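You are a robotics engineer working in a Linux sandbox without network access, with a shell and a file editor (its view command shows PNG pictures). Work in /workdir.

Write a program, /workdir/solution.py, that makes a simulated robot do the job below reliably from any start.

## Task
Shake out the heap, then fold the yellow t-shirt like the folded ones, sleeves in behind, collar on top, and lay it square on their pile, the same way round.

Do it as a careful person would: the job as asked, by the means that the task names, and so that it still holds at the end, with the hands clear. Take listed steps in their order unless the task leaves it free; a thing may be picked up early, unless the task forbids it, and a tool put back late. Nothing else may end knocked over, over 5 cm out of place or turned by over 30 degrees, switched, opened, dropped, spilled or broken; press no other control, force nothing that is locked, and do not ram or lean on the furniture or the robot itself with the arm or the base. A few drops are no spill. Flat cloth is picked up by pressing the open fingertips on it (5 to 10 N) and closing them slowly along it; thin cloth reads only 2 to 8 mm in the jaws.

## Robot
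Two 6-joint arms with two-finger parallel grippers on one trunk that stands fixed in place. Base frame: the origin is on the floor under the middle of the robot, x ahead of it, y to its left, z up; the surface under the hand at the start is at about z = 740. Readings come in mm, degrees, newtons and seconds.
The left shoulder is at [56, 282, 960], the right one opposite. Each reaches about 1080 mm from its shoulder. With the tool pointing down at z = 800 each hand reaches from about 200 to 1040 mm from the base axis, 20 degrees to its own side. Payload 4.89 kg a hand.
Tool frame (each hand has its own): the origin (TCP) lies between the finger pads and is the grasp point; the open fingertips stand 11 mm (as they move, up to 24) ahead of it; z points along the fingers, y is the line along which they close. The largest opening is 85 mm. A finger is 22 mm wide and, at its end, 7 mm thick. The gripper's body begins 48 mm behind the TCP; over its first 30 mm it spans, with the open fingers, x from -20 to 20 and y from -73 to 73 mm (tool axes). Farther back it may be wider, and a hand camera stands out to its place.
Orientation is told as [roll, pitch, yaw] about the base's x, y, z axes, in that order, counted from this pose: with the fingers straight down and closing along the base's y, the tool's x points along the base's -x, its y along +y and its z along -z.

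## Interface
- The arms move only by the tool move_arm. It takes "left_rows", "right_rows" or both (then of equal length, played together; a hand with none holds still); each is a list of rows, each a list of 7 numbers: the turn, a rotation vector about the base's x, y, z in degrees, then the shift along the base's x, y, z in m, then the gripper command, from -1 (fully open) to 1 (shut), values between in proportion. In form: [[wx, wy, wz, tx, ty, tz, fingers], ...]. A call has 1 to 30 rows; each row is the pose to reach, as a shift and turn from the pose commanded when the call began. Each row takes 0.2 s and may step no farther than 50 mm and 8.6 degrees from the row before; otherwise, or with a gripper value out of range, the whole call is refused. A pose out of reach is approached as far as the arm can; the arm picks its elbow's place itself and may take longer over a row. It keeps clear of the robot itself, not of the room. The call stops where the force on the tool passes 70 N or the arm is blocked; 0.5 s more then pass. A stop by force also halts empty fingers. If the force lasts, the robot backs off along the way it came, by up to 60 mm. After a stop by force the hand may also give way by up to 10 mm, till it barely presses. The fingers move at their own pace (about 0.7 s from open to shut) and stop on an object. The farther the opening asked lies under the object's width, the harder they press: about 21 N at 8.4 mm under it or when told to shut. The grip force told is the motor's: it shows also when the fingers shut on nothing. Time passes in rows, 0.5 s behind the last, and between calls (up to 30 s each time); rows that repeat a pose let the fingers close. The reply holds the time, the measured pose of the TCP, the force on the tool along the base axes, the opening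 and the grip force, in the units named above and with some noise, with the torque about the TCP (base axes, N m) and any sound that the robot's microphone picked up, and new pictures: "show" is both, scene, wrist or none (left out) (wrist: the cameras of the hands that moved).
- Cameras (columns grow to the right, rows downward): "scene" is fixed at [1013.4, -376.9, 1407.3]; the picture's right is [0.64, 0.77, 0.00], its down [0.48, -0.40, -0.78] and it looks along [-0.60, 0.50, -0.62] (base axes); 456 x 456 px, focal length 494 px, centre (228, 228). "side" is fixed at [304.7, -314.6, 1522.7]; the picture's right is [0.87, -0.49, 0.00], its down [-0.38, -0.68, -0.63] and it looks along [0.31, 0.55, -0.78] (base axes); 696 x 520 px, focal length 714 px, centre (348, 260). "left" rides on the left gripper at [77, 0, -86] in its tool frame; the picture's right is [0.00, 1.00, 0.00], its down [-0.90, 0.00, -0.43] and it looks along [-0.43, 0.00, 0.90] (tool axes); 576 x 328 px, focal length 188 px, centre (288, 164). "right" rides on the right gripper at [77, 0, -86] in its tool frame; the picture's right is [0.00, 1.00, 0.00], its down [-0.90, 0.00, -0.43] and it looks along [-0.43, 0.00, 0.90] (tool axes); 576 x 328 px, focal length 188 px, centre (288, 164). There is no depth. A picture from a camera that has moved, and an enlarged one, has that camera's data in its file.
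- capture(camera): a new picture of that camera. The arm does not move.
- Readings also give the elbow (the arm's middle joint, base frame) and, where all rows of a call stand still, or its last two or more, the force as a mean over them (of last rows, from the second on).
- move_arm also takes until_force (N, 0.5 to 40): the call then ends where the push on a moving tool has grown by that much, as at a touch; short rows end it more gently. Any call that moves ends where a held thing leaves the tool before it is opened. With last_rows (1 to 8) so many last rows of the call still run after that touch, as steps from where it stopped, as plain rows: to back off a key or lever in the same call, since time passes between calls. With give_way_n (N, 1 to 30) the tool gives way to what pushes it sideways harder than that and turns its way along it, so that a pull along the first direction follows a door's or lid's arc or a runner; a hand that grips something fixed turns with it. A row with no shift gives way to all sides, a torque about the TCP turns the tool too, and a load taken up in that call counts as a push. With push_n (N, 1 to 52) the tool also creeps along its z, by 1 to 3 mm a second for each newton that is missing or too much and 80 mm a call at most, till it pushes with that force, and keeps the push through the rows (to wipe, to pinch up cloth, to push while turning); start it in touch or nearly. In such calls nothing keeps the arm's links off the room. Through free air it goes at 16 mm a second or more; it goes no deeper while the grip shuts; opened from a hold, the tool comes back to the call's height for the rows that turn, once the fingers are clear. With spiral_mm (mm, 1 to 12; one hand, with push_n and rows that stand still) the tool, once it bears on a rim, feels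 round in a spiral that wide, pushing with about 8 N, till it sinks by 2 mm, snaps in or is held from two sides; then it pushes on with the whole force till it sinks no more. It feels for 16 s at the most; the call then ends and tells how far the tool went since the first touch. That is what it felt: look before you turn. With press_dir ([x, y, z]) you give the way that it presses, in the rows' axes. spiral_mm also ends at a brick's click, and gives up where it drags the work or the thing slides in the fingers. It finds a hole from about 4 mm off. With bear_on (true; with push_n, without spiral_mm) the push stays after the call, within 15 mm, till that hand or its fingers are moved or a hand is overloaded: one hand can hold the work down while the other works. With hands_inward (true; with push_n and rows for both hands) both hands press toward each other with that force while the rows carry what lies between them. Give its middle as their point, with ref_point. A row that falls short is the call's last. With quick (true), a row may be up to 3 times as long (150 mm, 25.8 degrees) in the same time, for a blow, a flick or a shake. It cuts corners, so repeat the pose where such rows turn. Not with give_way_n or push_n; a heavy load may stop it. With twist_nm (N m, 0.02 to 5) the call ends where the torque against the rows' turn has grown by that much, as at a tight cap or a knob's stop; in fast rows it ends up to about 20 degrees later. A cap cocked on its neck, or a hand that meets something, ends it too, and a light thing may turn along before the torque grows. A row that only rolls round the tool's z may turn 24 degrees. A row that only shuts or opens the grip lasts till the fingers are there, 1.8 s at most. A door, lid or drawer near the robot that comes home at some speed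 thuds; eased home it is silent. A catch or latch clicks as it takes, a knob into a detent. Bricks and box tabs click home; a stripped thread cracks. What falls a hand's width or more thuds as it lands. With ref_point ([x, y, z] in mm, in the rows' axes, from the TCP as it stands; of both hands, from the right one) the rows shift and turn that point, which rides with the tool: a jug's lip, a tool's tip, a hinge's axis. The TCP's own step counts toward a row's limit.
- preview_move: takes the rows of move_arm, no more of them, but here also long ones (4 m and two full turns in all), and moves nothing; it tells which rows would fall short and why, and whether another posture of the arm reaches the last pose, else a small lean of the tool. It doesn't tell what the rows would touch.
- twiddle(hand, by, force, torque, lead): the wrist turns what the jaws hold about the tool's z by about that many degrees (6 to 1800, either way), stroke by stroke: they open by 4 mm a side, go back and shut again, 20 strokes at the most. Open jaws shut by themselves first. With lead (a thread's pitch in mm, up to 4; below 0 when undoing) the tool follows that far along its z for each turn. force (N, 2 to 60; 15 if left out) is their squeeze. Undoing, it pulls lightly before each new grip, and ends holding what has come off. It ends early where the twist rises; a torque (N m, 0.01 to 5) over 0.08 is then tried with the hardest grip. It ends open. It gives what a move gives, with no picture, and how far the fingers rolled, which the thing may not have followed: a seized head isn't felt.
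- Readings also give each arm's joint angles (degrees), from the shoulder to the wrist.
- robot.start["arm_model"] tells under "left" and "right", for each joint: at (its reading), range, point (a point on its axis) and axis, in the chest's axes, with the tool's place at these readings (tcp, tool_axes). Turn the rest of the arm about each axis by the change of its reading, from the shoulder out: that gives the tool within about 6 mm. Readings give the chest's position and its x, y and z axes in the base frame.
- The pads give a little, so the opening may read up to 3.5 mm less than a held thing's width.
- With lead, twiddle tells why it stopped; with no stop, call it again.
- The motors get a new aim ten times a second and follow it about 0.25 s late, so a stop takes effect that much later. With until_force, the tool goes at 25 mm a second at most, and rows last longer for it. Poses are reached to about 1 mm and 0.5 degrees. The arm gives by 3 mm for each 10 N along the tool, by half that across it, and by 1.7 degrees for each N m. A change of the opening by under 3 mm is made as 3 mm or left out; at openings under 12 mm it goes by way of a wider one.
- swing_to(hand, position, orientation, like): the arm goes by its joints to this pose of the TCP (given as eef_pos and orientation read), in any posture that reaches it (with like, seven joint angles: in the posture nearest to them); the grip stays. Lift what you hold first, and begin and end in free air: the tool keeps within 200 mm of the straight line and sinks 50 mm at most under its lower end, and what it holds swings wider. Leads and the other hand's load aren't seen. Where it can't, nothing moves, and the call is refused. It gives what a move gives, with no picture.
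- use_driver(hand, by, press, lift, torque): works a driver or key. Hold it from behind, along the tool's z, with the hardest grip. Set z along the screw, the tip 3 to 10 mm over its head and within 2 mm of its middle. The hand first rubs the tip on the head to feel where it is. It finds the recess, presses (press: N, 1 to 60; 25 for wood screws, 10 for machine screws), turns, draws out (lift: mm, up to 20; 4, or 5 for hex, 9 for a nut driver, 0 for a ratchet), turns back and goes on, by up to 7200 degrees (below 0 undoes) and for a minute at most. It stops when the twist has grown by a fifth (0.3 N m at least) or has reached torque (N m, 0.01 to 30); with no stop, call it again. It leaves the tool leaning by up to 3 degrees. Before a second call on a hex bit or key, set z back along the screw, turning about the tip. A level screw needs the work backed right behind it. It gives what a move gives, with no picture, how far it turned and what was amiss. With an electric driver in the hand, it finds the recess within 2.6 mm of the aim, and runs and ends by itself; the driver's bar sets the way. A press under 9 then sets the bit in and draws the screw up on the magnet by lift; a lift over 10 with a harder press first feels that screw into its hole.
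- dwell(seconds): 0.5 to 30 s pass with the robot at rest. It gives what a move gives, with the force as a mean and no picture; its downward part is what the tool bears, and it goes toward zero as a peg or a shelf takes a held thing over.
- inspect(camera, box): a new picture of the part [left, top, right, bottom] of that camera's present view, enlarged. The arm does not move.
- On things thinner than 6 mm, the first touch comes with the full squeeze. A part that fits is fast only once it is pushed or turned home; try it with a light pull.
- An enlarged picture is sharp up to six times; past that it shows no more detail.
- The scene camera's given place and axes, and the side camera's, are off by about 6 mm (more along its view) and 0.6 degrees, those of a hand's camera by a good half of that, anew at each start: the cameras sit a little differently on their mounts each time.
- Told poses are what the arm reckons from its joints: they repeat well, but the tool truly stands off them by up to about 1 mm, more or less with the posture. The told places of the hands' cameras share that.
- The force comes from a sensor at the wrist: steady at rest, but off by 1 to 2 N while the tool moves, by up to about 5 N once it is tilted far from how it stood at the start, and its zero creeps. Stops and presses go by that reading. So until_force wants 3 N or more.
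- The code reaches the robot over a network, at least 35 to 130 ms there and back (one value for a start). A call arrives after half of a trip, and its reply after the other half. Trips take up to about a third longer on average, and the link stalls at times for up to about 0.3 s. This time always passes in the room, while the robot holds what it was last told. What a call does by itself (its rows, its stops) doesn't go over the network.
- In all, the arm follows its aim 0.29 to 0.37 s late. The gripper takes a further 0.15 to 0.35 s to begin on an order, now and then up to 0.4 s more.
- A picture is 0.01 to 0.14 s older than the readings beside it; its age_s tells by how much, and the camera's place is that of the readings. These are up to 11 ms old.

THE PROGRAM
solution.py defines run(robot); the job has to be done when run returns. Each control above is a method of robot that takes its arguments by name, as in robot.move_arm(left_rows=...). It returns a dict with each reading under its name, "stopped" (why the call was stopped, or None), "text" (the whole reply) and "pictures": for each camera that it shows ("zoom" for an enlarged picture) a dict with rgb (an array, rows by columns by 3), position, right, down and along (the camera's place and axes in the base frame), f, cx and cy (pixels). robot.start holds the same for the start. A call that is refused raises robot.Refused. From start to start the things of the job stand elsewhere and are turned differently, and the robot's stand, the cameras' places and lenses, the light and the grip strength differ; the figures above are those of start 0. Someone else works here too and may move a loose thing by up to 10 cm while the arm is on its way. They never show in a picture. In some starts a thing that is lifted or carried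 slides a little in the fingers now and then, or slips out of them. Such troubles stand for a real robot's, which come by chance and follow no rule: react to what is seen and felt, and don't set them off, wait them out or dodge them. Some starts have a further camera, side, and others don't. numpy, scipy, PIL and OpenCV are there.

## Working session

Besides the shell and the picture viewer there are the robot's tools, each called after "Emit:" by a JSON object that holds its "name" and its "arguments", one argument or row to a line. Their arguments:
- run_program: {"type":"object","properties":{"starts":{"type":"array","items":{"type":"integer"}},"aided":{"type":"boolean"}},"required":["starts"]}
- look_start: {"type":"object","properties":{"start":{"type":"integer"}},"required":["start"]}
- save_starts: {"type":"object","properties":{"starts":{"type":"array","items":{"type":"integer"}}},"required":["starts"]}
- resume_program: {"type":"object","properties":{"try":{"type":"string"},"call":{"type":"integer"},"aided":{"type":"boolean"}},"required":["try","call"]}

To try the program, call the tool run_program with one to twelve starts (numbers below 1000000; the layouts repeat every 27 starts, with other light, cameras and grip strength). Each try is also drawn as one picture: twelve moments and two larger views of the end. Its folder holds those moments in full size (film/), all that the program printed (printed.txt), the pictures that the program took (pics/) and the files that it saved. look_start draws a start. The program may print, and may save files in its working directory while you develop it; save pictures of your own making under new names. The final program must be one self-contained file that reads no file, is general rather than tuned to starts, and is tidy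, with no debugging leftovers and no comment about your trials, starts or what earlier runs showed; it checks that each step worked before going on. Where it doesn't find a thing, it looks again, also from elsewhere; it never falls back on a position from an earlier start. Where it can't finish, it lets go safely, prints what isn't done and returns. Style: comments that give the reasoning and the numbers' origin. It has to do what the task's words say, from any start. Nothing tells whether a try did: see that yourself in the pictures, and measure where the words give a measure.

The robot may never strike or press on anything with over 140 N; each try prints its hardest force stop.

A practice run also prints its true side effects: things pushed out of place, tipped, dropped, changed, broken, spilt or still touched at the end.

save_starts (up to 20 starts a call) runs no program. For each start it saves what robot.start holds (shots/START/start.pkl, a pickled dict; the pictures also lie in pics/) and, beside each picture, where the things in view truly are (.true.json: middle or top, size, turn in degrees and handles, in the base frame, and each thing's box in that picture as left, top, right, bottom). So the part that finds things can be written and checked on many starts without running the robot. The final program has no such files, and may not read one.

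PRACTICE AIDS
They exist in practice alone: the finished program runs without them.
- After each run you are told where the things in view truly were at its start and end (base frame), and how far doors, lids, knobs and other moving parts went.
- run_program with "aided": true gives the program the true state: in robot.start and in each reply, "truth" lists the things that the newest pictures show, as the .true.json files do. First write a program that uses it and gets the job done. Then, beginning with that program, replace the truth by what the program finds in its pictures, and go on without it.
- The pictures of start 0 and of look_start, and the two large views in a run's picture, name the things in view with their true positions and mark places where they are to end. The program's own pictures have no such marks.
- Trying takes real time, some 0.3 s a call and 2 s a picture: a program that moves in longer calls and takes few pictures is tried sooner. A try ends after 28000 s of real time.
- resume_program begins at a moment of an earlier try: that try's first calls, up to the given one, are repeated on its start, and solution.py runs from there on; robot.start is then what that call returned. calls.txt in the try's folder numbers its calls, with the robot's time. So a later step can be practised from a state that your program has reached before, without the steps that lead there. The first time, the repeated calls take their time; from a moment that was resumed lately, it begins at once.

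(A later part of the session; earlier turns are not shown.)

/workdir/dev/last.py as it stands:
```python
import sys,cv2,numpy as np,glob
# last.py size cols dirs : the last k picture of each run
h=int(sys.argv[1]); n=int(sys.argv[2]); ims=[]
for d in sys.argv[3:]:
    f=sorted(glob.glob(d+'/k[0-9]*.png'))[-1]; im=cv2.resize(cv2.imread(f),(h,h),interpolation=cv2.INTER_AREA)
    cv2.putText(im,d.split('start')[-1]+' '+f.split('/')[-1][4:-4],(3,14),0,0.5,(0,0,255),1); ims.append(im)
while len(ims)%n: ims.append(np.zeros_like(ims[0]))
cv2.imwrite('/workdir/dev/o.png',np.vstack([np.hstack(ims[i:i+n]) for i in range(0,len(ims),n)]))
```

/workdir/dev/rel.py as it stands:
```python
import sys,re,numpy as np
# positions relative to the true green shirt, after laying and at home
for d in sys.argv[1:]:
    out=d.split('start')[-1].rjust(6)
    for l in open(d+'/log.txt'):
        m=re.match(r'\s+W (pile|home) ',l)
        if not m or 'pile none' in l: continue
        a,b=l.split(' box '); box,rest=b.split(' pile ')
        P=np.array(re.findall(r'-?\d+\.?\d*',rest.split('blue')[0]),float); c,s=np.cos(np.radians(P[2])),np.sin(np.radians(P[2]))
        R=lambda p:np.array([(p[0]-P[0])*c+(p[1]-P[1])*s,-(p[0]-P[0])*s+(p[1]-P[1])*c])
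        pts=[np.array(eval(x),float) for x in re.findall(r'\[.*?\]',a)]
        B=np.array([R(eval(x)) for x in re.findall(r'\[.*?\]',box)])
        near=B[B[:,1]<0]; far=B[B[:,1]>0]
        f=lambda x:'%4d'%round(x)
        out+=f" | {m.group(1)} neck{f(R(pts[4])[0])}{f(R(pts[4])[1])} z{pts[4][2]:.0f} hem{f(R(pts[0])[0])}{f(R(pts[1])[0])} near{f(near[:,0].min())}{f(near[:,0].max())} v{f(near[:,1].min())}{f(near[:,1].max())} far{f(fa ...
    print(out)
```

Emit:
{"name": "run_program", "arguments": {
  "starts": [0,1,3,5,6,8,12,14,15,18,22,25],
  "aided": true
}}

```text
start 0: the program ran to its end; ended at 208 s after 103 calls; force stops 0; side effects: none; picture: runs/035_start0/film.png
truly, at the start (base frame, mm): yellow t-shirt middle [579.0, -50.0, 742.0], its own corners (two of the hem, then the upper outer ends) [[529.0, -331.0, 742.0], [297.0, -92.0, 742.0], [486.0, 211.0, 743.0], [837.0, -151.0, 743.0]], the middle of its top edge [725.0, 91.0, 742.0], 100% lying open; folded green t-shirt middle [764.0, -405.0, 771.0], turned -34.0 degrees; folded blue t-shirt middle [773.0, -395.0, 750.0], turned -37.0 degrees
truly, at the end (base frame, mm): yellow t-shirt middle [759.0, -405.0, 797.0], its own corners (two of the hem, then the upper outer ends) [[775.0, -321.0, 786.0], [828.0, -369.0, 786.0], [755.0, -331.0, 805.0], [823.0, -386.0, 794.0]], the middle of its top edge [835.0, -306.0, 778.0], 29% lying open; folded green t-shirt middle [763.0, -400.0, 771.0], turned -36.0 degrees; folded blue t-shirt middle [771.0, -390.0, 750.0], turned -36.0 degrees
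Measured: the shirt lies within 11 mm of the edges of the pile, 12 mm of its size and 0 degrees of its direction, and sticks out by 2 mm
Done: the shirt lies folded on the pile.

start 1: the program ran to its end; ended at 212 s after 105 calls; force stops 0; side effects: none; picture: runs/035_start1/film.png
truly, at the start (base frame, mm): yellow t-shirt middle [613.0, 6.0, 742.0], its own corners (two of the hem, then the upper outer ends) [[553.0, -274.0, 742.0], [329.0, -27.0, 742.0], [528.0, 269.0, 743.0], [866.0, -105.0, 742.0]], the middle of its top edge [763.0, 142.0, 742.0], 100% lying open; folded green t-shirt middle [789.0, -350.0, 771.0], turned -32.0 degrees; folded blue t-shirt middle [798.0, -340.0, 750.0], turned -35.0 degrees
truly, at the end (base frame, mm): yellow t-shirt middle [777.0, -356.0, 795.0], its own corners (two of the hem, then the upper outer ends) [[775.0, -260.0, 787.0], [847.0, -327.0, 787.0], [777.0, -284.0, 802.0], [836.0, -329.0, 788.0]], the middle of its top edge [856.0, -255.0, 779.0], 30% lying open; folded green t-shirt middle [785.0, -349.0, 771.0], turned -34.0 degrees; folded blue t-shirt middle [792.0, -339.0, 750.0], turned -34.0 degrees
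Measured: the shirt lies within 9 mm of the edges of the pile, 16 mm of its size and 2 degrees of its direction, and sticks out by 3 mm
Done: the shirt lies folded on the pile.

start 3: the program ran to its end; ended at 213 s after 101 calls; force stops 0; side effects: none; picture: runs/035_start3/film.png
truly, at the start (base frame, mm): yellow t-shirt middle [643.0, 23.0, 742.0], its own corners (two of the hem, then the upper outer ends) [[591.0, -257.0, 742.0], [361.0, -16.0, 742.0], [552.0, 285.0, 743.0], [900.0, -80.0, 743.0]], the middle of its top edge [790.0, 163.0, 742.0], 100% lying open; folded green t-shirt middle [796.0, -370.0, 771.0], turned -42.0 degrees; folded blue t-shirt middle [809.0, -365.0, 750.0], turned -44.0 degrees
truly, at the end (base frame, mm): yellow t-shirt middle [783.0, -376.0, 795.0], its own corners (two of the hem, then the upper outer ends) [[796.0, -292.0, 784.0], [858.0, -351.0, 787.0], [784.0, -309.0, 806.0], [851.0, -372.0, 794.0]], the middle of its top edge [874.0, -285.0, 778.0], 29% lying open; folded green t-shirt middle [791.0, -370.0, 771.0], turned -44.0 degrees; folded blue t-shirt middle [803.0, -364.0, 750.0], turned -44.0 degrees
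Measured: the shirt lies within 9 mm of the edges of the pile, 12 mm of its size and 2 degrees of its direction, and sticks out by 5 mm
Done: the shirt lies folded on the pile.

start 5: the program ran to its end; ended at 207 s after 101 calls; force stops 0; side effects: none; picture: runs/035_start5/film.png
truly, at the start (base frame, mm): yellow t-shirt middle [631.0, 20.0, 742.0], its own corners (two of the hem, then the upper outer ends) [[607.0, -264.0, 742.0], [354.0, -48.0, 742.0], [513.0, 271.0, 743.0], [897.0, -57.0, 743.0]], the middle of its top edge [762.0, 174.0, 742.0], 100% lying open; folded green t-shirt middle [876.0, -352.0, 771.0], turned -45.0 degrees; folded blue t-shirt middle [890.0, -350.0, 750.0], turned -47.0 degrees
truly, at the end (base frame, mm): yellow t-shirt middle [860.0, -360.0, 795.0], its own corners (two of the hem, then the upper outer ends) [[868.0, -277.0, 788.0], [939.0, -339.0, 787.0], [884.0, -292.0, 794.0], [928.0, -356.0, 795.0]], the middle of its top edge [955.0, -273.0, 778.0], 30% lying open; folded green t-shirt middle [869.0, -355.0, 771.0], turned -47.0 degrees; folded blue t-shirt middle [881.0, -353.0, 750.0], turned -47.0 degrees
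Measured: the shirt lies within 9 mm of the edges of the pile, 17 mm of its size and 2 degrees of its direction, and sticks out by 2 mm
Done: the shirt lies folded on the pile.

start 6: the program ran to its end; ended at 211 s after 101 calls; force stops 0; side effects: none; picture: runs/035_start6/film.png
truly, at the start (base frame, mm): yellow t-shirt middle [656.0, -30.0, 742.0], its own corners (two of the hem, then the upper outer ends) [[606.0, -311.0, 742.0], [374.0, -73.0, 742.0], [562.0, 230.0, 743.0], [914.0, -131.0, 743.0]], the middle of its top edge [801.0, 111.0, 742.0], 100% lying open; folded green t-shirt middle [893.0, -380.0, 771.0], turned -38.0 degrees; folded blue t-shirt middle [904.0, -371.0, 750.0], turned -40.0 degrees
truly, at the end (base frame, mm): yellow t-shirt middle [885.0, -384.0, 797.0], its own corners (two of the hem, then the upper outer ends) [[903.0, -306.0, 787.0], [970.0, -361.0, 785.0], [876.0, -314.0, 806.0], [953.0, -365.0, 794.0]], the middle of its top edge [972.0, -293.0, 778.0], 28% lying open; folded green t-shirt middle [890.0, -379.0, 771.0], turned -40.0 degrees; folded blue t-shirt middle [900.0, -370.0, 750.0], turned -40.0 degrees
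Measured: the shirt lies within 7 mm of the edges of the pile, 8 mm of its size and 0 degrees of its direction, and sticks out by 4 mm
Done: the shirt lies folded on the pile.

start 8: the program ran to its end; ended at 214 s after 101 calls; force stops 0; side effects: none; picture: runs/035_start8/film.png
truly, at the start (base frame, mm): yellow t-shirt middle [653.0, -30.0, 742.0], its own corners (two of the hem, then the upper outer ends) [[606.0, -312.0, 742.0], [371.0, -75.0, 742.0], [556.0, 229.0, 743.0], [912.0, -129.0, 743.0]], the middle of its top edge [797.0, 112.0, 742.0], 100% lying open; folded green t-shirt middle [898.0, -391.0, 771.0], turned -49.0 degrees; folded blue t-shirt middle [914.0, -393.0, 750.0], turned -52.0 degrees
truly, at the end (base frame, mm): yellow t-shirt middle [884.0, -401.0, 795.0], its own corners (two of the hem, then the upper outer ends) [[925.0, -329.0, 785.0], [972.0, -391.0, 786.0], [906.0, -330.0, 800.0], [954.0, -399.0, 794.0]], the middle of its top edge [979.0, -316.0, 783.0], 29% lying open; folded green t-shirt middle [892.0, -390.0, 771.0], turned -51.0 degrees; folded blue t-shirt middle [907.0, -392.0, 750.0], turned -51.0 degrees
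Measured: the shirt lies within 11 mm of the edges of the pile, 20 mm of its size and 1 degrees of its direction, and sticks out by 3 mm
Done: the shirt lies folded on the pile.

start 12: the program ran to its end; ended at 215 s after 102 calls; force stops 0; side effects: none; picture: runs/035_start12/film.png
truly, at the start (base frame, mm): yellow t-shirt middle [671.0, -33.0, 742.0], its own corners (two of the hem, then the upper outer ends) [[621.0, -314.0, 742.0], [389.0, -75.0, 742.0], [578.0, 228.0, 743.0], [929.0, -135.0, 743.0]], the middle of its top edge [817.0, 108.0, 742.0], 100% lying open; folded green t-shirt middle [882.0, -359.0, 771.0], turned -59.0 degrees; folded blue t-shirt middle [896.0, -362.0, 750.0], turned -61.0 degrees
truly, at the end (base frame, mm): yellow t-shirt middle [861.0, -358.0, 795.0], its own corners (two of the hem, then the upper outer ends) [[913.0, -284.0, 786.0], [941.0, -374.0, 786.0], [896.0, -298.0, 800.0], [924.0, -371.0, 790.0]], the middle of its top edge [977.0, -296.0, 777.0], 30% lying open; folded green t-shirt middle [874.0, -356.0, 771.0], turned -61.0 degrees; folded blue t-shirt middle [886.0, -359.0, 750.0], turned -61.0 degrees
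Measured: the shirt lies within 9 mm of the edges of the pile, 18 mm of its size and 0 degrees of its direction, and sticks out by 3 mm
Done: the shirt lies folded on the pile.

start 14: the program ran to its end; ended at 217 s after 101 calls; force stops 0; side effects: none; picture: runs/035_start14/film.png
truly, at the start (base frame, mm): yellow t-shirt middle [605.0, -57.0, 742.0], its own corners (two of the hem, then the upper outer ends) [[586.0, -342.0, 742.0], [329.0, -130.0, 742.0], [484.0, 192.0, 743.0], [873.0, -130.0, 743.0]], the middle of its top edge [734.0, 99.0, 742.0], 100% lying open; folded green t-shirt middle [798.0, -428.0, 771.0], turned -25.0 degrees; folded blue t-shirt middle [808.0, -420.0, 750.0], turned -28.0 degrees
truly, at the end (base frame, mm): yellow t-shirt middle [797.0, -423.0, 796.0], its own corners (two of the hem, then the upper outer ends) [[782.0, -318.0, 787.0], [863.0, -382.0, 786.0], [788.0, -358.0, 807.0], [858.0, -389.0, 789.0]], the middle of its top edge [861.0, -313.0, 783.0], 29% lying open; folded green t-shirt middle [801.0, -411.0, 771.0], turned -27.0 degrees; folded blue t-shirt middle [811.0, -404.0, 750.0], turned -27.0 degrees
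Measured: the shirt lies within 9 mm of the edges of the pile, 18 mm of its size and 0 degrees of its direction, and sticks out by 4 mm
Done: the shirt lies folded on the pile.

start 15: the program ran to its end; ended at 222 s after 101 calls; force stops 0; side effects: none; picture: runs/035_start15/film.png
truly, at the start (base frame, mm): yellow t-shirt middle [658.0, -86.0, 742.0], its own corners (two of the hem, then the upper outer ends) [[608.0, -367.0, 742.0], [376.0, -129.0, 742.0], [564.0, 175.0, 743.0], [916.0, -187.0, 743.0]], the middle of its top edge [803.0, 55.0, 742.0], 100% lying open; folded green t-shirt middle [856.0, -486.0, 771.0], turned -36.0 degrees; folded blue t-shirt middle [865.0, -476.0, 750.0], turned -38.0 degrees
truly, at the end (base frame, mm): yellow t-shirt middle [855.0, -485.0, 795.0], its own corners (two of the hem, then the upper outer ends) [[860.0, -393.0, 786.0], [934.0, -449.0, 791.0], [852.0, -414.0, 801.0], [916.0, -483.0, 799.0]], the middle of its top edge [929.0, -379.0, 778.0], 29% lying open; folded green t-shirt middle [860.0, -476.0, 771.0], turned -38.0 degrees; folded blue t-shirt middle [867.0, -467.0, 750.0], turned -38.0 degrees
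Measured: the shirt lies within 12 mm of the edges of the pile, 21 mm of its size and 3 degrees of its direction, and sticks out by 2 mm
Done: the shirt lies folded on the pile.

start 18: the program ran to its end; ended at 215 s after 101 calls; force stops 0; side effects: none; picture: runs/035_start18/film.png
truly, at the start (base frame, mm): yellow t-shirt middle [620.0, -117.0, 742.0], its own corners (two of the hem, then the upper outer ends) [[561.0, -396.0, 742.0], [336.0, -150.0, 742.0], [535.0, 146.0, 743.0], [874.0, -227.0, 743.0]], the middle of its top edge [770.0, 19.0, 742.0], 100% lying open; folded green t-shirt middle [876.0, -505.0, 771.0], turned -35.0 degrees; folded blue t-shirt middle [886.0, -495.0, 750.0], turned -38.0 degrees
truly, at the end (base frame, mm): yellow t-shirt middle [874.0, -501.0, 796.0], its own corners (two of the hem, then the upper outer ends) [[897.0, -414.0, 789.0], [946.0, -476.0, 787.0], [873.0, -427.0, 811.0], [939.0, -488.0, 795.0]], the middle of its top edge [956.0, -401.0, 777.0], 29% lying open; folded green t-shirt middle [880.0, -493.0, 771.0], turned -38.0 degrees; folded blue t-shirt middle [889.0, -483.0, 750.0], turned -38.0 degrees
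Measured: the shirt lies within 8 mm of the edges of the pile, 16 mm of its size and 0 degrees of its direction, and sticks out by 3 mm
Done: the shirt lies folded on the pile.

start 22: the program ran to its end; ended at 178 s after 91 calls; force stops 0; side effects: none; picture: runs/035_start22/film.png
truly, at the start (base frame, mm): yellow t-shirt middle [641.0, 28.0, 742.0], its own corners (two of the hem, then the upper outer ends) [[613.0, -256.0, 742.0], [363.0, -36.0, 742.0], [527.0, 281.0, 743.0], [907.0, -53.0, 743.0]], the middle of its top edge [775.0, 180.0, 742.0], 100% lying open; folded green t-shirt middle [823.0, -303.0, 771.0], turned -44.0 degrees; folded blue t-shirt middle [836.0, -301.0, 750.0], turned -47.0 degrees
truly, at the end (base frame, mm): yellow t-shirt middle [813.0, -312.0, 794.0], its own corners (two of the hem, then the upper outer ends) [[829.0, -240.0, 786.0], [952.0, -334.0, 784.0], [831.0, -241.0, 798.0], [865.0, -296.0, 787.0]], the middle of its top edge [891.0, -211.0, 783.0], 33% lying open; folded green t-shirt middle [823.0, -303.0, 771.0], turned -44.0 degrees; folded blue t-shirt middle [836.0, -301.0, 750.0], turned -47.0 degrees
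Stopped: not neat: the shirt lies within 22 mm of the edges of the pile, 36 mm of its size and 0 degrees of its direction, and sticks out by 3 mm
Not done: laying it neatly on the pile, leaving the pile where it was

start 25: the program ran to its end; ended at 215 s after 102 calls; force stops 0; side effects: none; picture: runs/035_start25/film.png
truly, at the start (base frame, mm): yellow t-shirt middle [622.0, -55.0, 742.0], its own corners (two of the hem, then the upper outer ends) [[586.0, -338.0, 742.0], [342.0, -111.0, 742.0], [516.0, 201.0, 743.0], [885.0, -143.0, 743.0]], the middle of its top edge [760.0, 93.0, 742.0], 100% lying open; folded green t-shirt middle [855.0, -397.0, 771.0], turned -68.0 degrees; folded blue t-shirt middle [863.0, -398.0, 750.0], turned -70.0 degrees
truly, at the end (base frame, mm): yellow t-shirt middle [845.0, -400.0, 795.0], its own corners (two of the hem, then the upper outer ends) [[903.0, -318.0, 786.0], [933.0, -439.0, 784.0], [879.0, -339.0, 805.0], [907.0, -416.0, 788.0]], the middle of its top edge [959.0, -352.0, 773.0], 30% lying open; folded green t-shirt middle [849.0, -398.0, 771.0], turned -69.0 degrees; folded blue t-shirt middle [857.0, -398.0, 750.0], turned -70.0 degrees
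Measured: the shirt lies within 12 mm of the edges of the pile, 17 mm of its size and 1 degrees of its direction, and sticks out by 3 mm
Done: the shirt lies folded on the pile.
```

```bash
cd /workdir; python3 dev/last.py 330 4 runs/035_start*; python3 dev/rel.py runs/035_start*; for d in runs/035_start*; do echo "$(basename $d) $(grep '# shirt' $d/log.txt | grep True | sed 's/.*error=//; s/).*//' | tr '\n' ' ') | $(grep '# shape' $d/log.txt | sed 's/.*length=//; s/widths=//; s/ bulge.*//' | sed -n '1p;3p;5p;6p' | tr '\n' ' ')"; done
```

```text
     0 | pile neck   2 118 z778 hem -38  33 near -78  75 v-107-101 far -90  93 top 818 | home neck   3 118 z778 hem -37  35 near -78  76 v-109-102 far -88  93 top 818
     1 | pile neck   5 118 z781 hem -58  39 near -77  75 v-113-111 far -95  95 top 817 | home neck   6 118 z779 hem -58  39 near -78  76 v-113-111 far -94  96 top 817
    12 | pile neck  -3 119 z777 hem -46  47 near -79  76 v-113-107 far -95  88 top 818 | home neck  -3 120 z777 hem -44  48 near -80  76 v-113-107 far -94  88 top 818
    14 | pile neck   6 114 z783 hem -63  39 near -85  80 v-119-100 far -95  88 top 818 | home neck   9 115 z783 hem -60  42 near -73  84 v-117-108 far -92  90 top 818
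    15 | pile neck  -6 118 z779 hem -53  40 near -76  87 v-113-108 far -98  84 top 817 | home neck  -5 119 z778 hem -52  42 near -73  89 v-113-108 far -96  85 top 817
    18 | pile neck  -1 118 z778 hem -39  38 near -83  77 v-108-103 far -91  80 top 818 | home neck   4 119 z777 hem -35  41 near -81  80 v-109-102 far -88  84 top 818
    22 | pile neck -15 113 z783 hem -39 115 near -77  80 v-122-108 far-105  85 top 816
    25 | pile neck  -4 119 z773 hem -55  68 near -78  86 v-104-102 far -95  77 top 816 | home neck  -4 119 z773 hem -55  69 near -78  86 v-103-101 far -94  77 top 816
     3 | pile neck   0 119 z778 hem -51  34 near -81  83 v-108-105 far -92  91 top 816 | home neck   1 119 z778 hem -51  35 near -79  86 v-108-105 far -91  92 top 816
     5 | pile neck  -1 118 z779 hem -58  37 near -80  75 v-116-109 far -92  90 top 814 | home neck  -2 119 z778 hem -57  36 near -79  76 v-117-109 far -93  90 top 814
     6 | pile neck   3 117 z779 hem -40  47 near -77  79 v-105-102 far -97  86 top 822 | home neck   7 118 z778 hem -37  50 near -77  80 v-103-102 far -93  89 top 821
     8 | pile neck  -4 114 z783 hem -29  50 near -80  82 v-113-109 far -94  97 top 815 | home neck  -2 114 z783 hem -27  52 near -78  83 v-111-109 far -93  98 top 815
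035_start0 1.70 1.60 4.28 4.28 2.75 2.86  | 441.37 [153.2 181.3] 229.63 [170.9 175.6] 235.74 [169.4 175.8] 238.32 [170.9 195.3] 
035_start1 1.83 1.31 2.97 3.02 2.36 2.37  | 439.08 [163.8 183.9] 229.10 [178.6 177.9] 234.79 [177.  177.7] 241.40 [175.9 202.9] 
035_start12 1.62 1.53 3.10 3.21 2.62 2.59  | 441.47 [164.9 182.4] 229.71 [181.6 179.6] 237.09 [181.5 177.8] 245.82 [179.2 201.8] 
035_start14 1.51 1.49 3.13 3.18 2.83 2.90  | 442.15 [159.2 181.6] 227.59 [175.2 176.1] 233.99 [173.9 176. ] 243.47 [176.8 196.4] 
035_start15 1.98 1.37 2.62 2.60 2.23 2.21  | 443.23 [163.7 180.1] 229.71 [174.8 181. ] 236.21 [173.  180.9] 245.71 [173.7 193.8] 
035_start18 1.33 1.37 3.07 3.07 2.29 2.28  | 439.96 [165.8 179.8] 227.00 [176.6 175.2] 233.12 [175.7 173.5] 241.65 [178.4 190.2] 
035_start22 1.38 1.40 2.87 2.97 2.47 2.43  | 442.69 [162.5 180.2] 227.37 [175.5 181. ] 234.81 [175.6 187.7] 248.77 [169.4 237.8] 
035_start25 1.46 1.35 2.39 2.37 2.17 2.24  | 442.15 [165.5 179.4] 226.69 [178.3 179.1] 233.49 [178.  180.8] 235.99 [174.8 217.4] 
035_start3 1.73 1.50 2.84 2.80 2.26 2.29  | 440.69 [161.7 177.2] 229.24 [174.2 174.3] 236.54 [174.2 173.5] 240.61 [174.4 202.3] 
035_start5 1.78 1.34 3.01 3.05 1.97 1.91  | 441.95 [165.2 176.8] 230.27 [173.3 175.6] 235.69 [172.7 173.3] 245.07 [173.6 213.7] 
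035_start6 2.29 1.56 2.98 3.08 2.18 2.20  | 441.64 [165.5 178.4] 226.82 [176.3 174.3] 231.36 [173.5 173.5] 234.81 [170.7 200.3] 
035_start8 2.44 1.52 3.24 3.19 2.86 2.91  | 443.23 [159.4 179. ] 227.11 [174.9 175.6] 232.52 [174.2 175.1] 249.18 [174.5 200.8] 
```

View /workdir/dev/o.png

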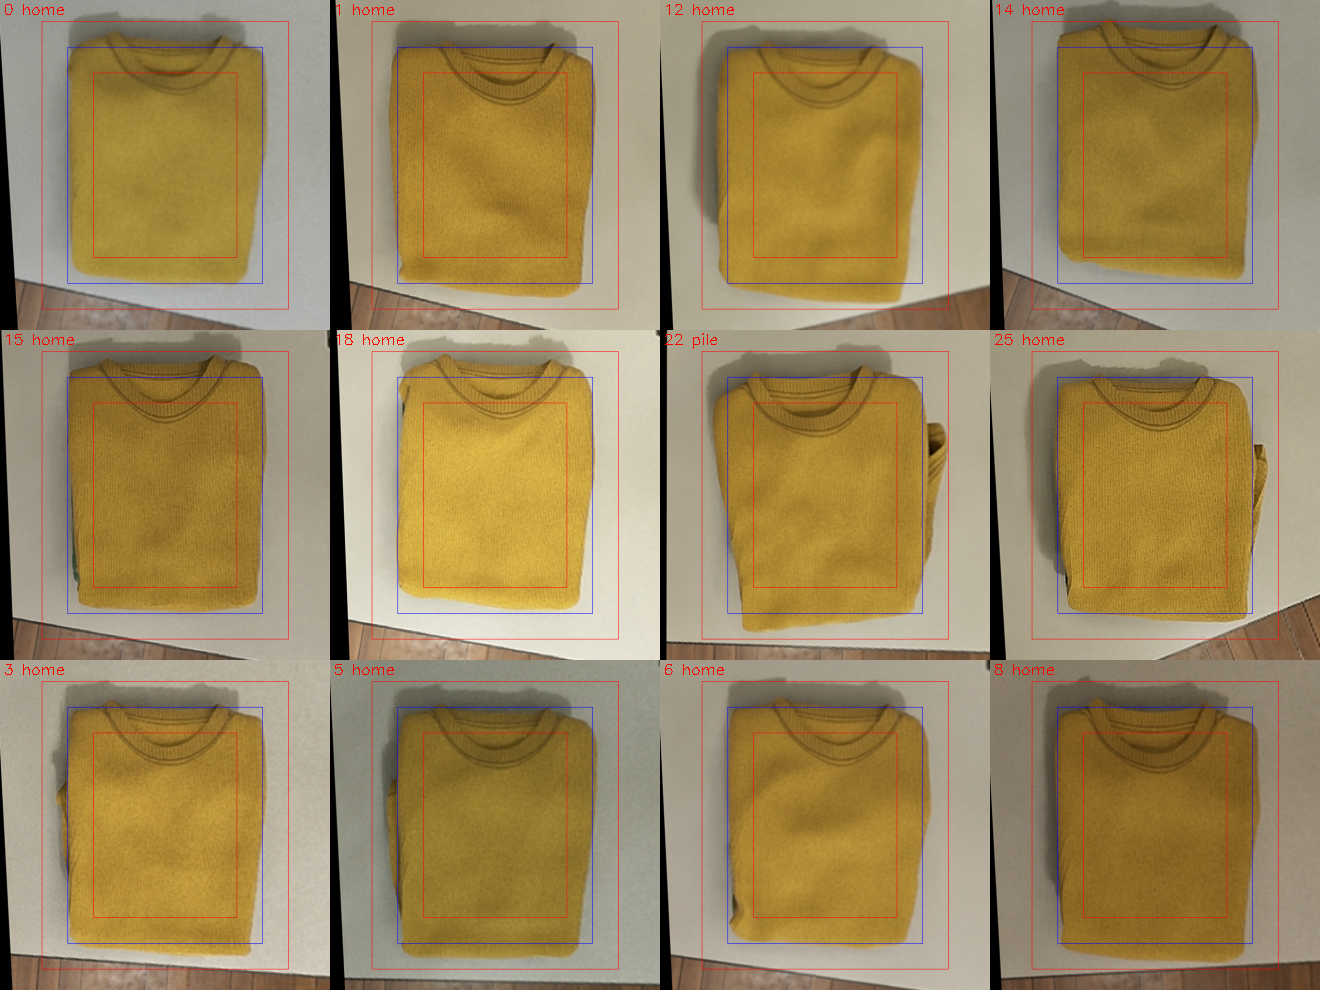

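```bash
cd /workdir; cat dev/km.py; python3 dev/km.py 300 sleeves,bundle,pile runs/035_start22 runs/035_start25 runs/035_start5; for s in 22 25 5 0; do grep " W " runs/035_start$s/log.txt | grep -v "flat\|half" | cut -c6-200; echo; done; tail -32 runs/035_start22/log.txt | cut -c1-330
```

```text
import sys,cv2,numpy as np,glob
# km.py height tags(comma or all) dirs... : one row per run (wrapped)
h=int(sys.argv[1]); tags=sys.argv[2].split(','); rows=[]
for d in sys.argv[3:]:
    ims=[]
    for f in sorted(glob.glob(d+'/k[0-9]*.png')):
        if tags!=['all'] and f[:-4].split('_')[-1] not in tags: continue
        im=cv2.imread(f); H,W=im.shape[:2]
        if W>H*1.2: im=im[:,(W-int(H*1.15))//2:(W+int(H*1.15))//2]
        im=cv2.resize(im,(int(im.shape[1]*h/H),h),interpolation=cv2.INTER_AREA if h<H else cv2.INTER_CUBIC)
        cv2.putText(im,d.split('start')[-1]+' '+f.split('/')[-1][1:-4],(3,14),0,0.5,(0,0,255),1); ims.append(im)
    row=[]
    for im in ims:
        if sum(i.shape[1] for i in row)+im.shape[1]>2000: rows.append(np.hstack(row)); row=[]
        row.append(im)
    if row: rows.append(np.hstack(row))
per=max(1,1950//max(r.shape[1] for r in rows))
rows=[np.hstack(rows[i:i+per]) for i in range(0,len(rows),per)]
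W=max(r.shape[1] for r in rows)
cv2.imwrite('/workdir/dev/o.png',np.vstack([np.pad(r,((0,0),(0,W-r.shape[1]),(0,0))) for r in rows]))
sleeves hem [-3, -309, 757] [-16, -312, 762] slv [43, 7, 759] [-45, 10, 768] neck [2, 111, 742] top 773.0 box [-80, 109] [-82, -315] [75, -317] [84, 107] pile none blue none
bundle hem [-1, 72, 745] [-69, 79, 752] slv [51, -3, 753] [-43, 9, 756] neck [10, 102, 742] top 777.0 box [84, -114] [91, 96] [-91, 84] [-88, -101] pile none blue none
hang hem [-39, 89, 864] [91, 82, 851] slv [-40, 117, 898] [25, 100, 893] neck [-15, 124, 827] top 1063.0 box [-106, 119] [-91, 57] [75, 54] [82, 124] pile [-0.7  1.6] -0.8 blue [ 7.4 11.9] -3.8
pile hem [-39, 52, 786] [115, 67, 784] slv [-37, 52, 798] [25, 35, 787] neck [-14, 115, 783] top 816.0 box [-104, 99] [-79, -119] [78, -108] [86, 111] pile [-0.7  1.6] -0.8 blue [ 7.4 11.9] -3.8

sleeves hem [9, -313, 761] [-12, -316, 758] slv [47, 17, 751] [-46, 13, 763] neck [4, 109, 742] top 776.0 box [-77, 108] [-84, -319] [78, -321] [86, 104] pile none blue none
bundle hem [5, 81, 744] [-24, 80, 745] slv [47, 16, 746] [-48, 14, 755] neck [0, 105, 742] top 776.0 box [89, 98] [-80, 101] [-88, -102] [84, -107] pile none blue none
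hang hem [-52, 93, 855] [56, 93, 857] slv [-47, 117, 904] [44, 100, 893] neck [-4, 122, 824] top 1057.0 box [-82, 55] [89, 60] [81, 132] [-95, 126] pile [-1.6 -1.7] -0.7 blue [7.8 5.8] -1.7
pile hem [-56, 77, 786] [67, 60, 784] slv [-46, 48, 805] [36, 46, 788] neck [-4, 117, 773] top 816.0 box [-81, -103] [83, -107] [77, 119] [-95, 111] pile [-1.6 -1.7] -0.7 blue [7.8 5.8] -1.7
home hem [-53, 74, 786] [70, 53, 784] slv [-43, 44, 805] [38, 39, 788] neck [0, 112, 773] top 816.0 box [-84, -105] [80, -114] [81, 112] [-90, 109] pile [-1.3 -7.4] -2.5 blue [ 1.9 -0. ] -3.5

sleeves hem [8, -311, 761] [-15, -313, 753] slv [44, 8, 759] [-44, 21, 763] neck [0, 110, 742] top 773.0 box [-81, 108] [-77, -318] [80, -317] [82, 107] pile none blue none
bundle hem [1, 75, 748] [-19, 80, 755] slv [47, 7, 752] [-50, 18, 755] neck [0, 106, 742] top 775.0 box [85, -106] [82, 103] [-82, 102] [-79, -118] pile none blue none
hang hem [-54, 89, 868] [31, 101, 860] slv [-38, 105, 896] [38, 111, 894] neck [-2, 123, 823] top 1060.0 box [-90, 125] [-97, 69] [72, 62] [86, 118] pile [-0.2  2. ] 0.1 blue [ 7.8 14.3] -1.9
pile hem [-58, 54, 789] [37, 63, 787] slv [-35, 56, 794] [41, 45, 795] neck [-1, 120, 779] top 814.0 box [-92, 112] [-80, -114] [75, -107] [90, 114] pile [-0.2  2. ] 0.1 blue [ 7.8 14.3] -1.9
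home hem [-58, 49, 788] [36, 54, 787] slv [-36, 50, 794] [40, 34, 795] neck [1, 113, 778] top 814.0 box [-88, -119] [67, -119] [92, 103] [-91, 107] pile [-3.3 -6.1] -2.8 blue [3.9 3.7] -2.8

sleeves hem [9, -311, 759] [-14, -311, 762] slv [52, 12, 756] [-46, 16, 766] neck [1, 109, 742] top 766.0 box [-70, -320] [74, -321] [89, 100] [-81, 106] pile none blue none
bundle hem [-5, 82, 749] [-18, 75, 749] slv [53, 13, 750] [-50, 17, 756] neck [-1, 106, 742] top 779.0 box [85, -109] [89, 100] [-83, 103] [-80, -117] pile none blue none
hang hem [-36, 95, 853] [28, 107, 861] slv [-50, 120, 900] [41, 115, 887] neck [-1, 133, 822] top 1058.0 box [-89, 136] [-73, 72] [70, 58] [84, 122] pile [0.2 2.6] -0.3 blue [ 6.3 14.1] -2.3
pile hem [-37, 74, 787] [34, 64, 786] slv [-46, 54, 805] [40, 48, 794] neck [3, 121, 778] top 818.0 box [-89, 112] [-78, -98] [75, -105] [94, 113] pile [0.2 2.6] -0.3 blue [ 6.3 14.1] -2.3
home hem [-37, 77, 786] [34, 65, 786] slv [-48, 57, 805] [39, 48, 794] neck [5, 122, 778] top 818.0 box [-86, 117] [-87, -94] [67, -109] [95, 110] pile [-3.8  3.9] -2.9 blue [-2.6 16.6] -2.9

  [ 797r 126.8s] n=13 ok=False {'until_force': 4.0} | r tip [ 821.9 -303.8  781.8] miss 29.8 F [ 0.2 -0.2  0. ] g 85.1/0.2 sf -137
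# pile top 780.77
  [ 799r 128.8s] n=7 ok=True  | l tip [430.2 329.7 950.3] miss 0.5 F [-0.1  0.1 -0.1] g 85.1/0.1 sf -449 | r tip [ 831.7 -313.4 1023.6] miss 0.6 F [ 0.   0.1 -0.5] g 85.1/0.1 sf -65
# pile (frame=F(823.0,-304.2,46.9) share=1.00 cover=1.00 error=1.00)
# near -13.22
  [ 804r 132.4s] n=14 ok=True  | l tip [429.5 330.7 950.1] miss 0.9 F [0.  0.1 0. ] g 85.1/0.1 sf -449 | r tip [ 652.4  142.2 1022.4] miss 0.9 F [ 0.2  0.  -0.1] g 85.1/0.1 sf -30
# shape (frame=F(571.6,45.4,50.0) length=227.23 widths=[175.  182.3] bulge=9.64 neck=11.38)
# turn -183.15 75.57
# by [-14.5 -13.7   0. ]
  [ 811r 134.8s] n=8 ok=True  | r tip [638.7 124.7 776.3] miss 1.2 F [-0.1 -0.5  0.3] g 85.1/0.1 sf -29
  [ 839r 137.1s] n=13 ok=False {'until_force': 4.0} | r tip [639.4 125.  753.2] miss 28.0 F [ 0.1 -0.3  2.5] g 85.1/0.4 sf -117
  [ 940r 142.3s] n=23 ok=True {'push_n': 4, 'press_dir': [0, 0, -1]} | r tip [623.2 110.7 752.2] miss 1.1 F [-0.3 -0.1  3.5] g 85.5/0.2 sf -118
  [ 954r 143.4s] n=2 ok=True  | r tip [623.  110.3 799.8] miss 2.4 F [ 0.   0.  -0.8] g 85.1/0.1 sf -135
  [ 960r 149.0s] n=25 ok=True  | l tip [430.5 330.1 950.1] miss 0.5 F [-0.2  0.1  0.4] g 85.1/0.0 sf -450 | r tip [ 638.5  127.  1021.4] miss 1.9 F [ 0.1 -0.2 -0.2] g 85.1/0.1 sf -49
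# shape (frame=F(690.3,195.7,-126.0) length=234.81 widths=[175.6 187.7] bulge=3.40 neck=11.32)
# turn -7.09 -38.39
   W bundle hem [-1, 72, 745] [-69, 79, 752] slv [51, -3, 753] [-43, 9, 756] neck [10, 102, 742] top 777.0 box [84, -114] [91, 96] [-91, 84] [-88, -101] pile none blue none
  [ 966r 152.2s] n=12 ok=True  | l tip [650.6 222.  808.3] miss 0.3 F [ 0.2 -1.7 -1.7] g 55.9/0.1 sf -449 | r tip [733.7 162.1 800.3] miss 0.5 F [-0.2  0.2 -0.5] g 56.2/0.0 sf -15
# unmoved 0.94
  [ 973r 153.3s] n=2 ok=True  | l tip [649.9 221.8 768.2] miss 0.9 F [ 0.4 -1.9 -1.5] g 55.9/0.0 sf -448 | r tip [733.5 162.  760.3] miss 0.4 F [ 0.1 -0.1 -0.2] g 56.2/0.0 sf -19
  [ 997r 154.9s] n=5 ok=True  | l tip [650.5 221.6 754.8] miss 1.7 F [ 0.9 -1.8  2. ] g 56.2/0.1 sf -445 | r tip [733.6 162.4 748.2] miss 3.1 F [-0.6  0.2  4.7] g 57.0/0.8 sf -21
  [1045r 157.7s] n=11 ok=True  | l tip [634.8 198.9 754.9] miss 1.9 F [ 2.1 -0.8  2.9] g 7.8/7.1 sf -447 | r tip [717.4 140.5 748.1] miss 3.2 F [0.6 1.9 4.4] g 6.7/3.1 sf -25
  [1097r 160.6s] n=11 ok=True  | l tip [ 562.9  102.1 1053.1] miss 0.8 F [ 0.7 -1.8 -1.8] g 7.0/5.8 sf -430 | r tip [ 646.4   42.2 1044. ] miss 1.0 F [-0.2  0.4 -0.7] g 3.3/28.8 sf -38
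  [1152r 164.2s] n=15 ok=True  | l tip [ 856.7 -198.1 1051.3] miss 0.6 F [ 0.1 -1.6 -1.4] g 7.0/5.8 sf -41 | r tip [ 933.5 -266.4 1045.2] miss 1.8 F [ 0.   0.4 -0.1] g 3.0/29.1 sf -11
# glimpse (frame=F(822.4,-304.6,46.8) share=0.74 cover=0.63 error=4.68)
   W hang hem [-39, 89, 864] [91, 82, 851] slv [-40, 117, 898] [25, 100, 893] neck [-15, 124, 827] top 1063.0 box [-106, 119] [-91, 57] [75, 54] [82, 124] pile [-0.7  1.6] -0.8 blue [ 7.4 11.9] -3.8
  [1229r 168.5s] n=18 ok=True  | l tip [ 721.2 -344.3  801.6] miss 2.0 F [ 1.1 -2.1  1.6] g 7.8/6.3 sf -41 | r tip [ 796.8 -412.1  792.9] miss 0.4 F [0.6 0.5 2.5] g 3.3/28.8 sf -12
  [1256r 171.3s] n=11 ok=True  | l tip [ 689.9 -378.3  857.3] miss 1.2 F [ 0.4 -2.1 -1.6] g 26.3/0.1 sf -37 | r tip [ 766.4 -445.2  849.1] miss 1.0 F [0.3 0.1 0.1] g 25.9/0.1 sf -245
  [1260r 175.9s] n=20 ok=True  | l tip [430.9 329.2 949.4] miss 1.4 F [-0.6  0.1  0.4] g 85.1/0.0 sf -37 | r tip [ 831.4 -313.1 1022.9] miss 0.3 F [-0.4  0.6 -0.5] g 85.1/0.1 sf -65
# shape (frame=F(739.6,-398.7,46.3) length=248.77 widths=[169.4 237.8] bulge=3.00 neck=3.52)
   W pile hem [-39, 52, 786] [115, 67, 784] slv [-37, 52, 798] [25, 35, 787] neck [-14, 115, 783] top 816.0 box [-104, 99] [-79, -119] [78, -108] [86, 111] pile [-0.7  1.6] -0.8 blue [ 7.4 11.9] -3.8
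  [1263r 177.8s] n=5 ok=True  | l tip [431.2 329.4 950.3] miss 1.0 F [-0.2  0.   0.6] g 85.1/0.1 sf -449 | r tip [ 831.4 -313.4 1022.1] miss 0.9 F [0.1 0.2 0.1] g 85.1/0.1 sf -63
```

View /workdir/dev/o.png

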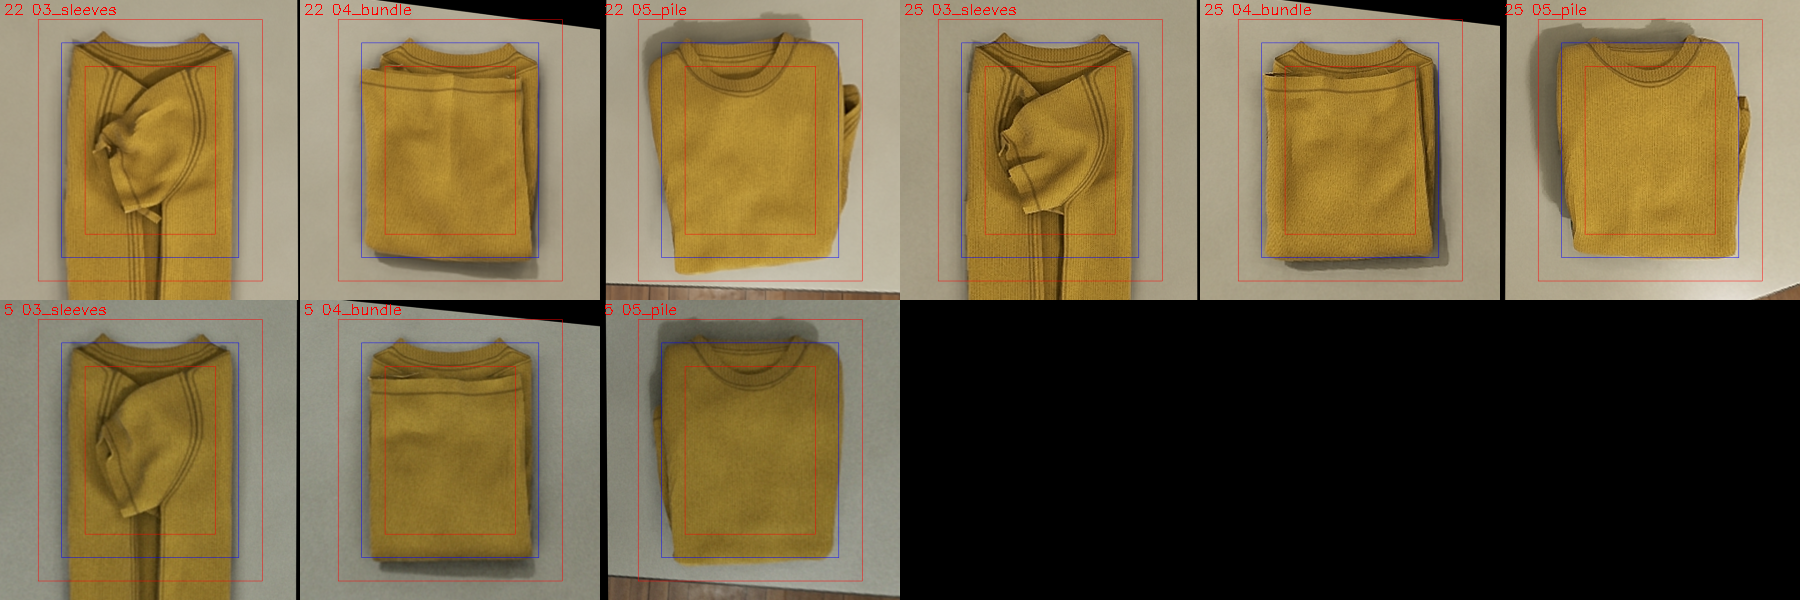

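```bash
cd /workdir; for s in 22 25 5; do grep -A10 "hem drag" runs/035_start$s/log.txt | cut -c1-250; echo; done; for d in runs/035_start*; do echo "$(basename $d) $(grep ' W sleeves' $d/log.txt | cut -c13-55) => $(grep ' W bundle' $d/log.txt | cut -c13-50) $(grep '# shape' $d/log.txt | sed -n 3p | sed 's/.*widths//')"; done;  for d in runs/029_start*; do echo "$(basename $d) $(grep ' W sleeves' $d/log.txt | cut -c13-55) => $(grep ' W bundle' $d/log.txt | cut -c13-50) $(grep '# shape' $d/log.txt | sed -n 2p | sed 's/.*widths//')"; done
```

```text
# hem drag 0.00
# depth 31.06
# depth 34.62
  [ 649r 101.1s] n=12 ok=True  | l tip [393.5 -69.4 796. ] miss 0.6 F [-0.3  0.5  0.4] g 44.4/0.0 sf -313 | r tip [ 483.6 -147.3  795.9] miss 0.7 F [0.1 0.3 0.3] g 44.0/0.1 sf -134
# unmoved 1.00
  [ 655r 102.3s] n=3 ok=True  | l tip [393.1 -68.8 749. ] miss 0.5 F [-0.1  0.   0.3] g 44.4/0.0 sf -319 | r tip [ 484.3 -147.7  749.2] miss 0.5 F [ 0.3 -0.1  0.2] g 44.0/0.1 sf -408
  [ 688r 105.4s] n=12 ok=True {'push_n': 6, 'press_dir': [0, 0, -1]} | l tip [407.5 -53.1 743.5] miss 5.8 F [-1.1 -1.6  5.8] g 3.0/28.2 sf -324 | r tip [ 497.9 -131.4  743.7] miss 5.6 F [-1.6 -1.4  6. ] g 3.3/28.8 sf -391
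  [ 729r 109.8s] n=19 ok=True  | l tip [625.4 211.3 763.1] miss 2.5 F [ 0.2 -0.1  0.6] g 3.0/28.6 sf -306 | r tip [717.  131.5 762.3] miss 3.1 F [-0.6  0.4  0.3] g 3.3/28.1 sf -53
  [ 765r 113.2s] n=11 ok=True  | l tip [650.9 240.3 810.4] miss 2.5 F [-0.2  0.  -0.2] g 22.9/0.2 sf -286 | r tip [741.4 160.9 810. ] miss 2.8 F [ 0.5 -0.2 -0.2] g 23.3/0.0 sf -9
  [ 782r 116.9s] n=15 ok=True  | l tip [430.1 330.9 947.6] miss 2.6 F [0.2 0.  0.1] g 85.1/0.1 sf -273 | r tip [ 659.5  146.6 1020.5] miss 2.8 F [ 0.2  0.5 -0.4] g 85.1/0.1 sf -0
# shape (frame=F(571.4,45.4,49.9) length=227.37 widths=[175.5 181. ] bulge=10.84 neck=11.46)

# hem drag 0.00
# depth 35.33
# depth 38.26
  [ 657r 103.7s] n=14 ok=True  | l tip [ 349.7 -119.7  796.5] miss 0.4 F [-0.5  0.2  0.2] g 44.4/0.0 sf -293 | r tip [ 438.4 -200.5  796.7] miss 0.7 F [-0.3  0.2  0.4] g 44.4/0.0 sf -195
# unmoved 1.00
  [ 665r 105.1s] n=3 ok=True  | l tip [ 349.3 -119.2  749.5] miss 0.3 F [-0.3 -0.1  0.5] g 44.4/0.1 sf -299 | r tip [ 438.5 -200.3  749.4] miss 0.8 F [ 0.1 -0.2  0.2] g 44.4/0.3 sf -476
  [ 702r 108.2s] n=12 ok=True {'push_n': 6, 'press_dir': [0, 0, -1]} | l tip [ 364.1 -103.8  743.5] miss 6.0 F [-1.  -1.7  5.6] g 3.6/28.7 sf -303 | r tip [ 452.7 -184.5  744.1] miss 5.4 F [-1.5 -1.3  7.4] g 6.5/4.3 sf -461
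  [ 742r 112.7s] n=19 ok=True  | l tip [589.7 153.1 763. ] miss 2.7 F [ 0.1 -0.7  0.5] g 3.6/28.5 sf -307 | r tip [678.1  70.9 763.3] miss 2.2 F [-0.6 -0.1  0.5] g 3.6/32.9 sf -121
  [ 776r 116.1s] n=11 ok=True  | l tip [616.4 181.9 810.7] miss 2.6 F [ 0.  -0.6 -0.2] g 22.8/0.1 sf -298 | r tip [705.1  98.9 810.1] miss 3.0 F [ 0.3 -0.5 -1. ] g 23.6/0.1 sf -76
  [ 789r 119.8s] n=15 ok=True  | l tip [429.8 330.  947.1] miss 2.9 F [ 0.5 -0.4  0.1] g 85.2/0.0 sf -285 | r tip [ 622.3   87.6 1020.8] miss 2.8 F [ 0.5 -0.2 -0.6] g 85.2/0.0 sf -67
# shape (frame=F(529.9,-10.9,46.5) length=226.69 widths=[178.3 179.1] bulge=2.95 neck=12.19)

# hem drag 0.00
# depth 37.36
# depth 32.73
  [ 542r 102.2s] n=12 ok=True  | l tip [384.  -83.7 796.4] miss 0.8 F [-0.1  0.2  0.3] g 44.4/0.1 sf -305 | r tip [ 475.5 -162.8  796.4] miss 0.2 F [0.1 0.  0.8] g 43.6/0.0 sf -151
# unmoved 1.00
  [ 548r 103.5s] n=3 ok=True  | l tip [384.2 -84.  749.6] miss 0.6 F [-0.2  0.1  0. ] g 44.4/0.0 sf -311 | r tip [ 475.2 -162.7  749.8] miss 0.5 F [0.7 0.1 0.5] g 43.6/0.0 sf -424
  [ 581r 106.6s] n=12 ok=True {'push_n': 6, 'press_dir': [0, 0, -1]} | l tip [398.3 -67.9 744.4] miss 5.1 F [-0.5 -1.5  4.9] g 3.2/35.5 sf -316 | r tip [ 490.2 -146.2  744.2] miss 5.2 F [-0.8 -1.3  5.8] g 3.2/38.9 sf -407
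  [ 634r 111.1s] n=19 ok=True  | l tip [616.2 193.5 763.2] miss 2.3 F [ 0.6 -0.2  0.2] g 3.2/34.9 sf -308 | r tip [706.3 114.3 763.7] miss 1.7 F [-0.1 -0.4  0.9] g 3.2/38.3 sf -72
  [ 675r 114.5s] n=11 ok=True  | l tip [642.  223.4 810.8] miss 2.4 F [ 0.9  0.6 -0.3] g 23.2/0.1 sf -290 | r tip [732.  143.6 810.7] miss 2.3 F [ 0.4 -0.4 -0.5] g 23.2/0.0 sf -27
  [ 683r 118.2s] n=15 ok=True  | l tip [429.9 330.5 947.4] miss 2.7 F [ 0.2  0.2 -0.2] g 85.2/0.0 sf -277 | r tip [ 649.4  129.1 1021.3] miss 2.2 F [0.5 0.4 0.1] g 85.2/0.0 sf -18
# shape (frame=F(560.5,27.8,49.0) length=230.27 widths=[173.3 175.6] bulge=2.22 neck=12.56)

035_start0  hem [9, -311, 759] [-14, -311, 762] slv [5 => hem [-5, 82, 749] [-18, 75, 749] slv [ =[170.9 175.6] bulge=2.47 neck=11.88)
035_start1  hem [1, -313, 754] [-14, -315, 758] slv [4 => hem [3, 74, 745] [-18, 78, 746] slv [4 =[178.6 177.9] bulge=1.08 neck=12.03)
035_start12  hem [11, -311, 761] [-20, -312, 756] slv [ => hem [-6, 77, 744] [-32, 80, 753] slv [ =[181.6 179.6] bulge=2.75 neck=11.58)
035_start14  hem [1, -310, 765] [-12, -312, 757] slv [3 => hem [-8, 74, 745] [-16, 81, 754] slv [ =[175.2 176.1] bulge=2.11 neck=11.95)
035_start15  hem [5, -311, 755] [-15, -313, 759] slv [5 => hem [-1, 78, 747] [-25, 82, 751] slv [ =[174.8 181. ] bulge=2.79 neck=11.83)
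035_start18  hem [8, -312, 761] [-14, -313, 754] slv [5 => hem [-2, 78, 744] [-21, 82, 746] slv [ =[176.6 175.2] bulge=1.21 neck=12.65)
035_start22  hem [-3, -309, 757] [-16, -312, 762] slv [ => hem [-1, 72, 745] [-69, 79, 752] slv [ =[175.5 181. ] bulge=10.84 neck=11.46)
035_start25  hem [9, -313, 761] [-12, -316, 758] slv [4 => hem [5, 81, 744] [-24, 80, 745] slv [4 =[178.3 179.1] bulge=2.95 neck=12.19)
035_start3  hem [3, -315, 758] [-10, -314, 760] slv [4 => hem [-3, 77, 750] [-18, 79, 753] slv [ =[174.2 174.3] bulge=2.86 neck=11.35)
035_start5  hem [8, -311, 761] [-15, -313, 753] slv [4 => hem [1, 75, 748] [-19, 80, 755] slv [4 =[173.3 175.6] bulge=2.22 neck=12.56)
035_start6  hem [12, -309, 759] [-12, -316, 758] slv [ => hem [6, 70, 745] [-45, 77, 753] slv [5 =[176.3 174.3] bulge=2.23 neck=11.67)
035_start8  hem [1, -312, 758] [-16, -306, 760] slv [5 => hem [-7, 77, 745] [-38, 68, 750] slv [ =[174.9 175.6] bulge=1.75 neck=11.47)
029_start10  hem [4, -311, 756] [-11, -317, 758] slv [4 => hem [5, 77, 748] [-22, 87, 756] slv [4 =[176.8 171.3] bulge=1.15)
029_start18  hem [8, -312, 763] [-9, -314, 757] slv [52 => hem [4, 86, 745] [-31, 79, 750] slv [5 =[169.7 171. ] bulge=0.99)
029_start19  hem [11, -314, 758] [-10, -313, 757] slv [ => hem [21, 93, 744] [-13, 86, 743] slv [ =[178.1 169.2] bulge=1.46)
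029_start21  hem [6, -313, 757] [-12, -310, 755] slv [5 => hem [7, 84, 745] [-31, 76, 749] slv [5 =[173.1 171.5] bulge=1.47)
029_start23  hem [8, -315, 759] [-11, -315, 756] slv [4 => hem [9, 81, 745] [-17, 85, 750] slv [4 =[177.2 176. ] bulge=1.89)
029_start25  hem [8, -316, 757] [-11, -312, 755] slv [5 => hem [9, 86, 746] [-11, 78, 746] slv [5 =[174.1 174.6] bulge=1.70)
029_start41  hem [8, -314, 758] [-9, -314, 755] slv [52 => hem [8, 87, 744] [-16, 85, 744] slv [5 =[176.7 171.4] bulge=1.68)
029_start42  hem [8, -314, 757] [-10, -315, 755] slv [3 => hem [5, 86, 747] [-14, 84, 744] slv [3 =[177.5 172.1] bulge=1.63)
029_start56  hem [9, -313, 757] [-15, -312, 750] slv [4 => hem [7, 79, 746] [-28, 82, 747] slv [4 =[175.2 166.7] bulge=1.58)
029_start7  hem [5, -315, 756] [-10, -314, 760] slv [3 => hem [6, 85, 752] [-12, 83, 750] slv [3 =[173.8 172.7] bulge=2.36)
029_start70  hem [10, -313, 757] [-9, -315, 757] slv [6 => hem [10, 86, 744] [-22, 84, 745] slv [ =[177.5 169.7] bulge=1.69)
029_start78  hem [7, -314, 759] [-18, -308, 760] slv [4 => hem [7, 85, 745] [-28, 77, 748] slv [5 =[174.4 172.5] bulge=1.20)
```

```bash
cd /workdir; python3 dev/km.py 300 bundle runs/035_start*
```

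```text
(no output)
```

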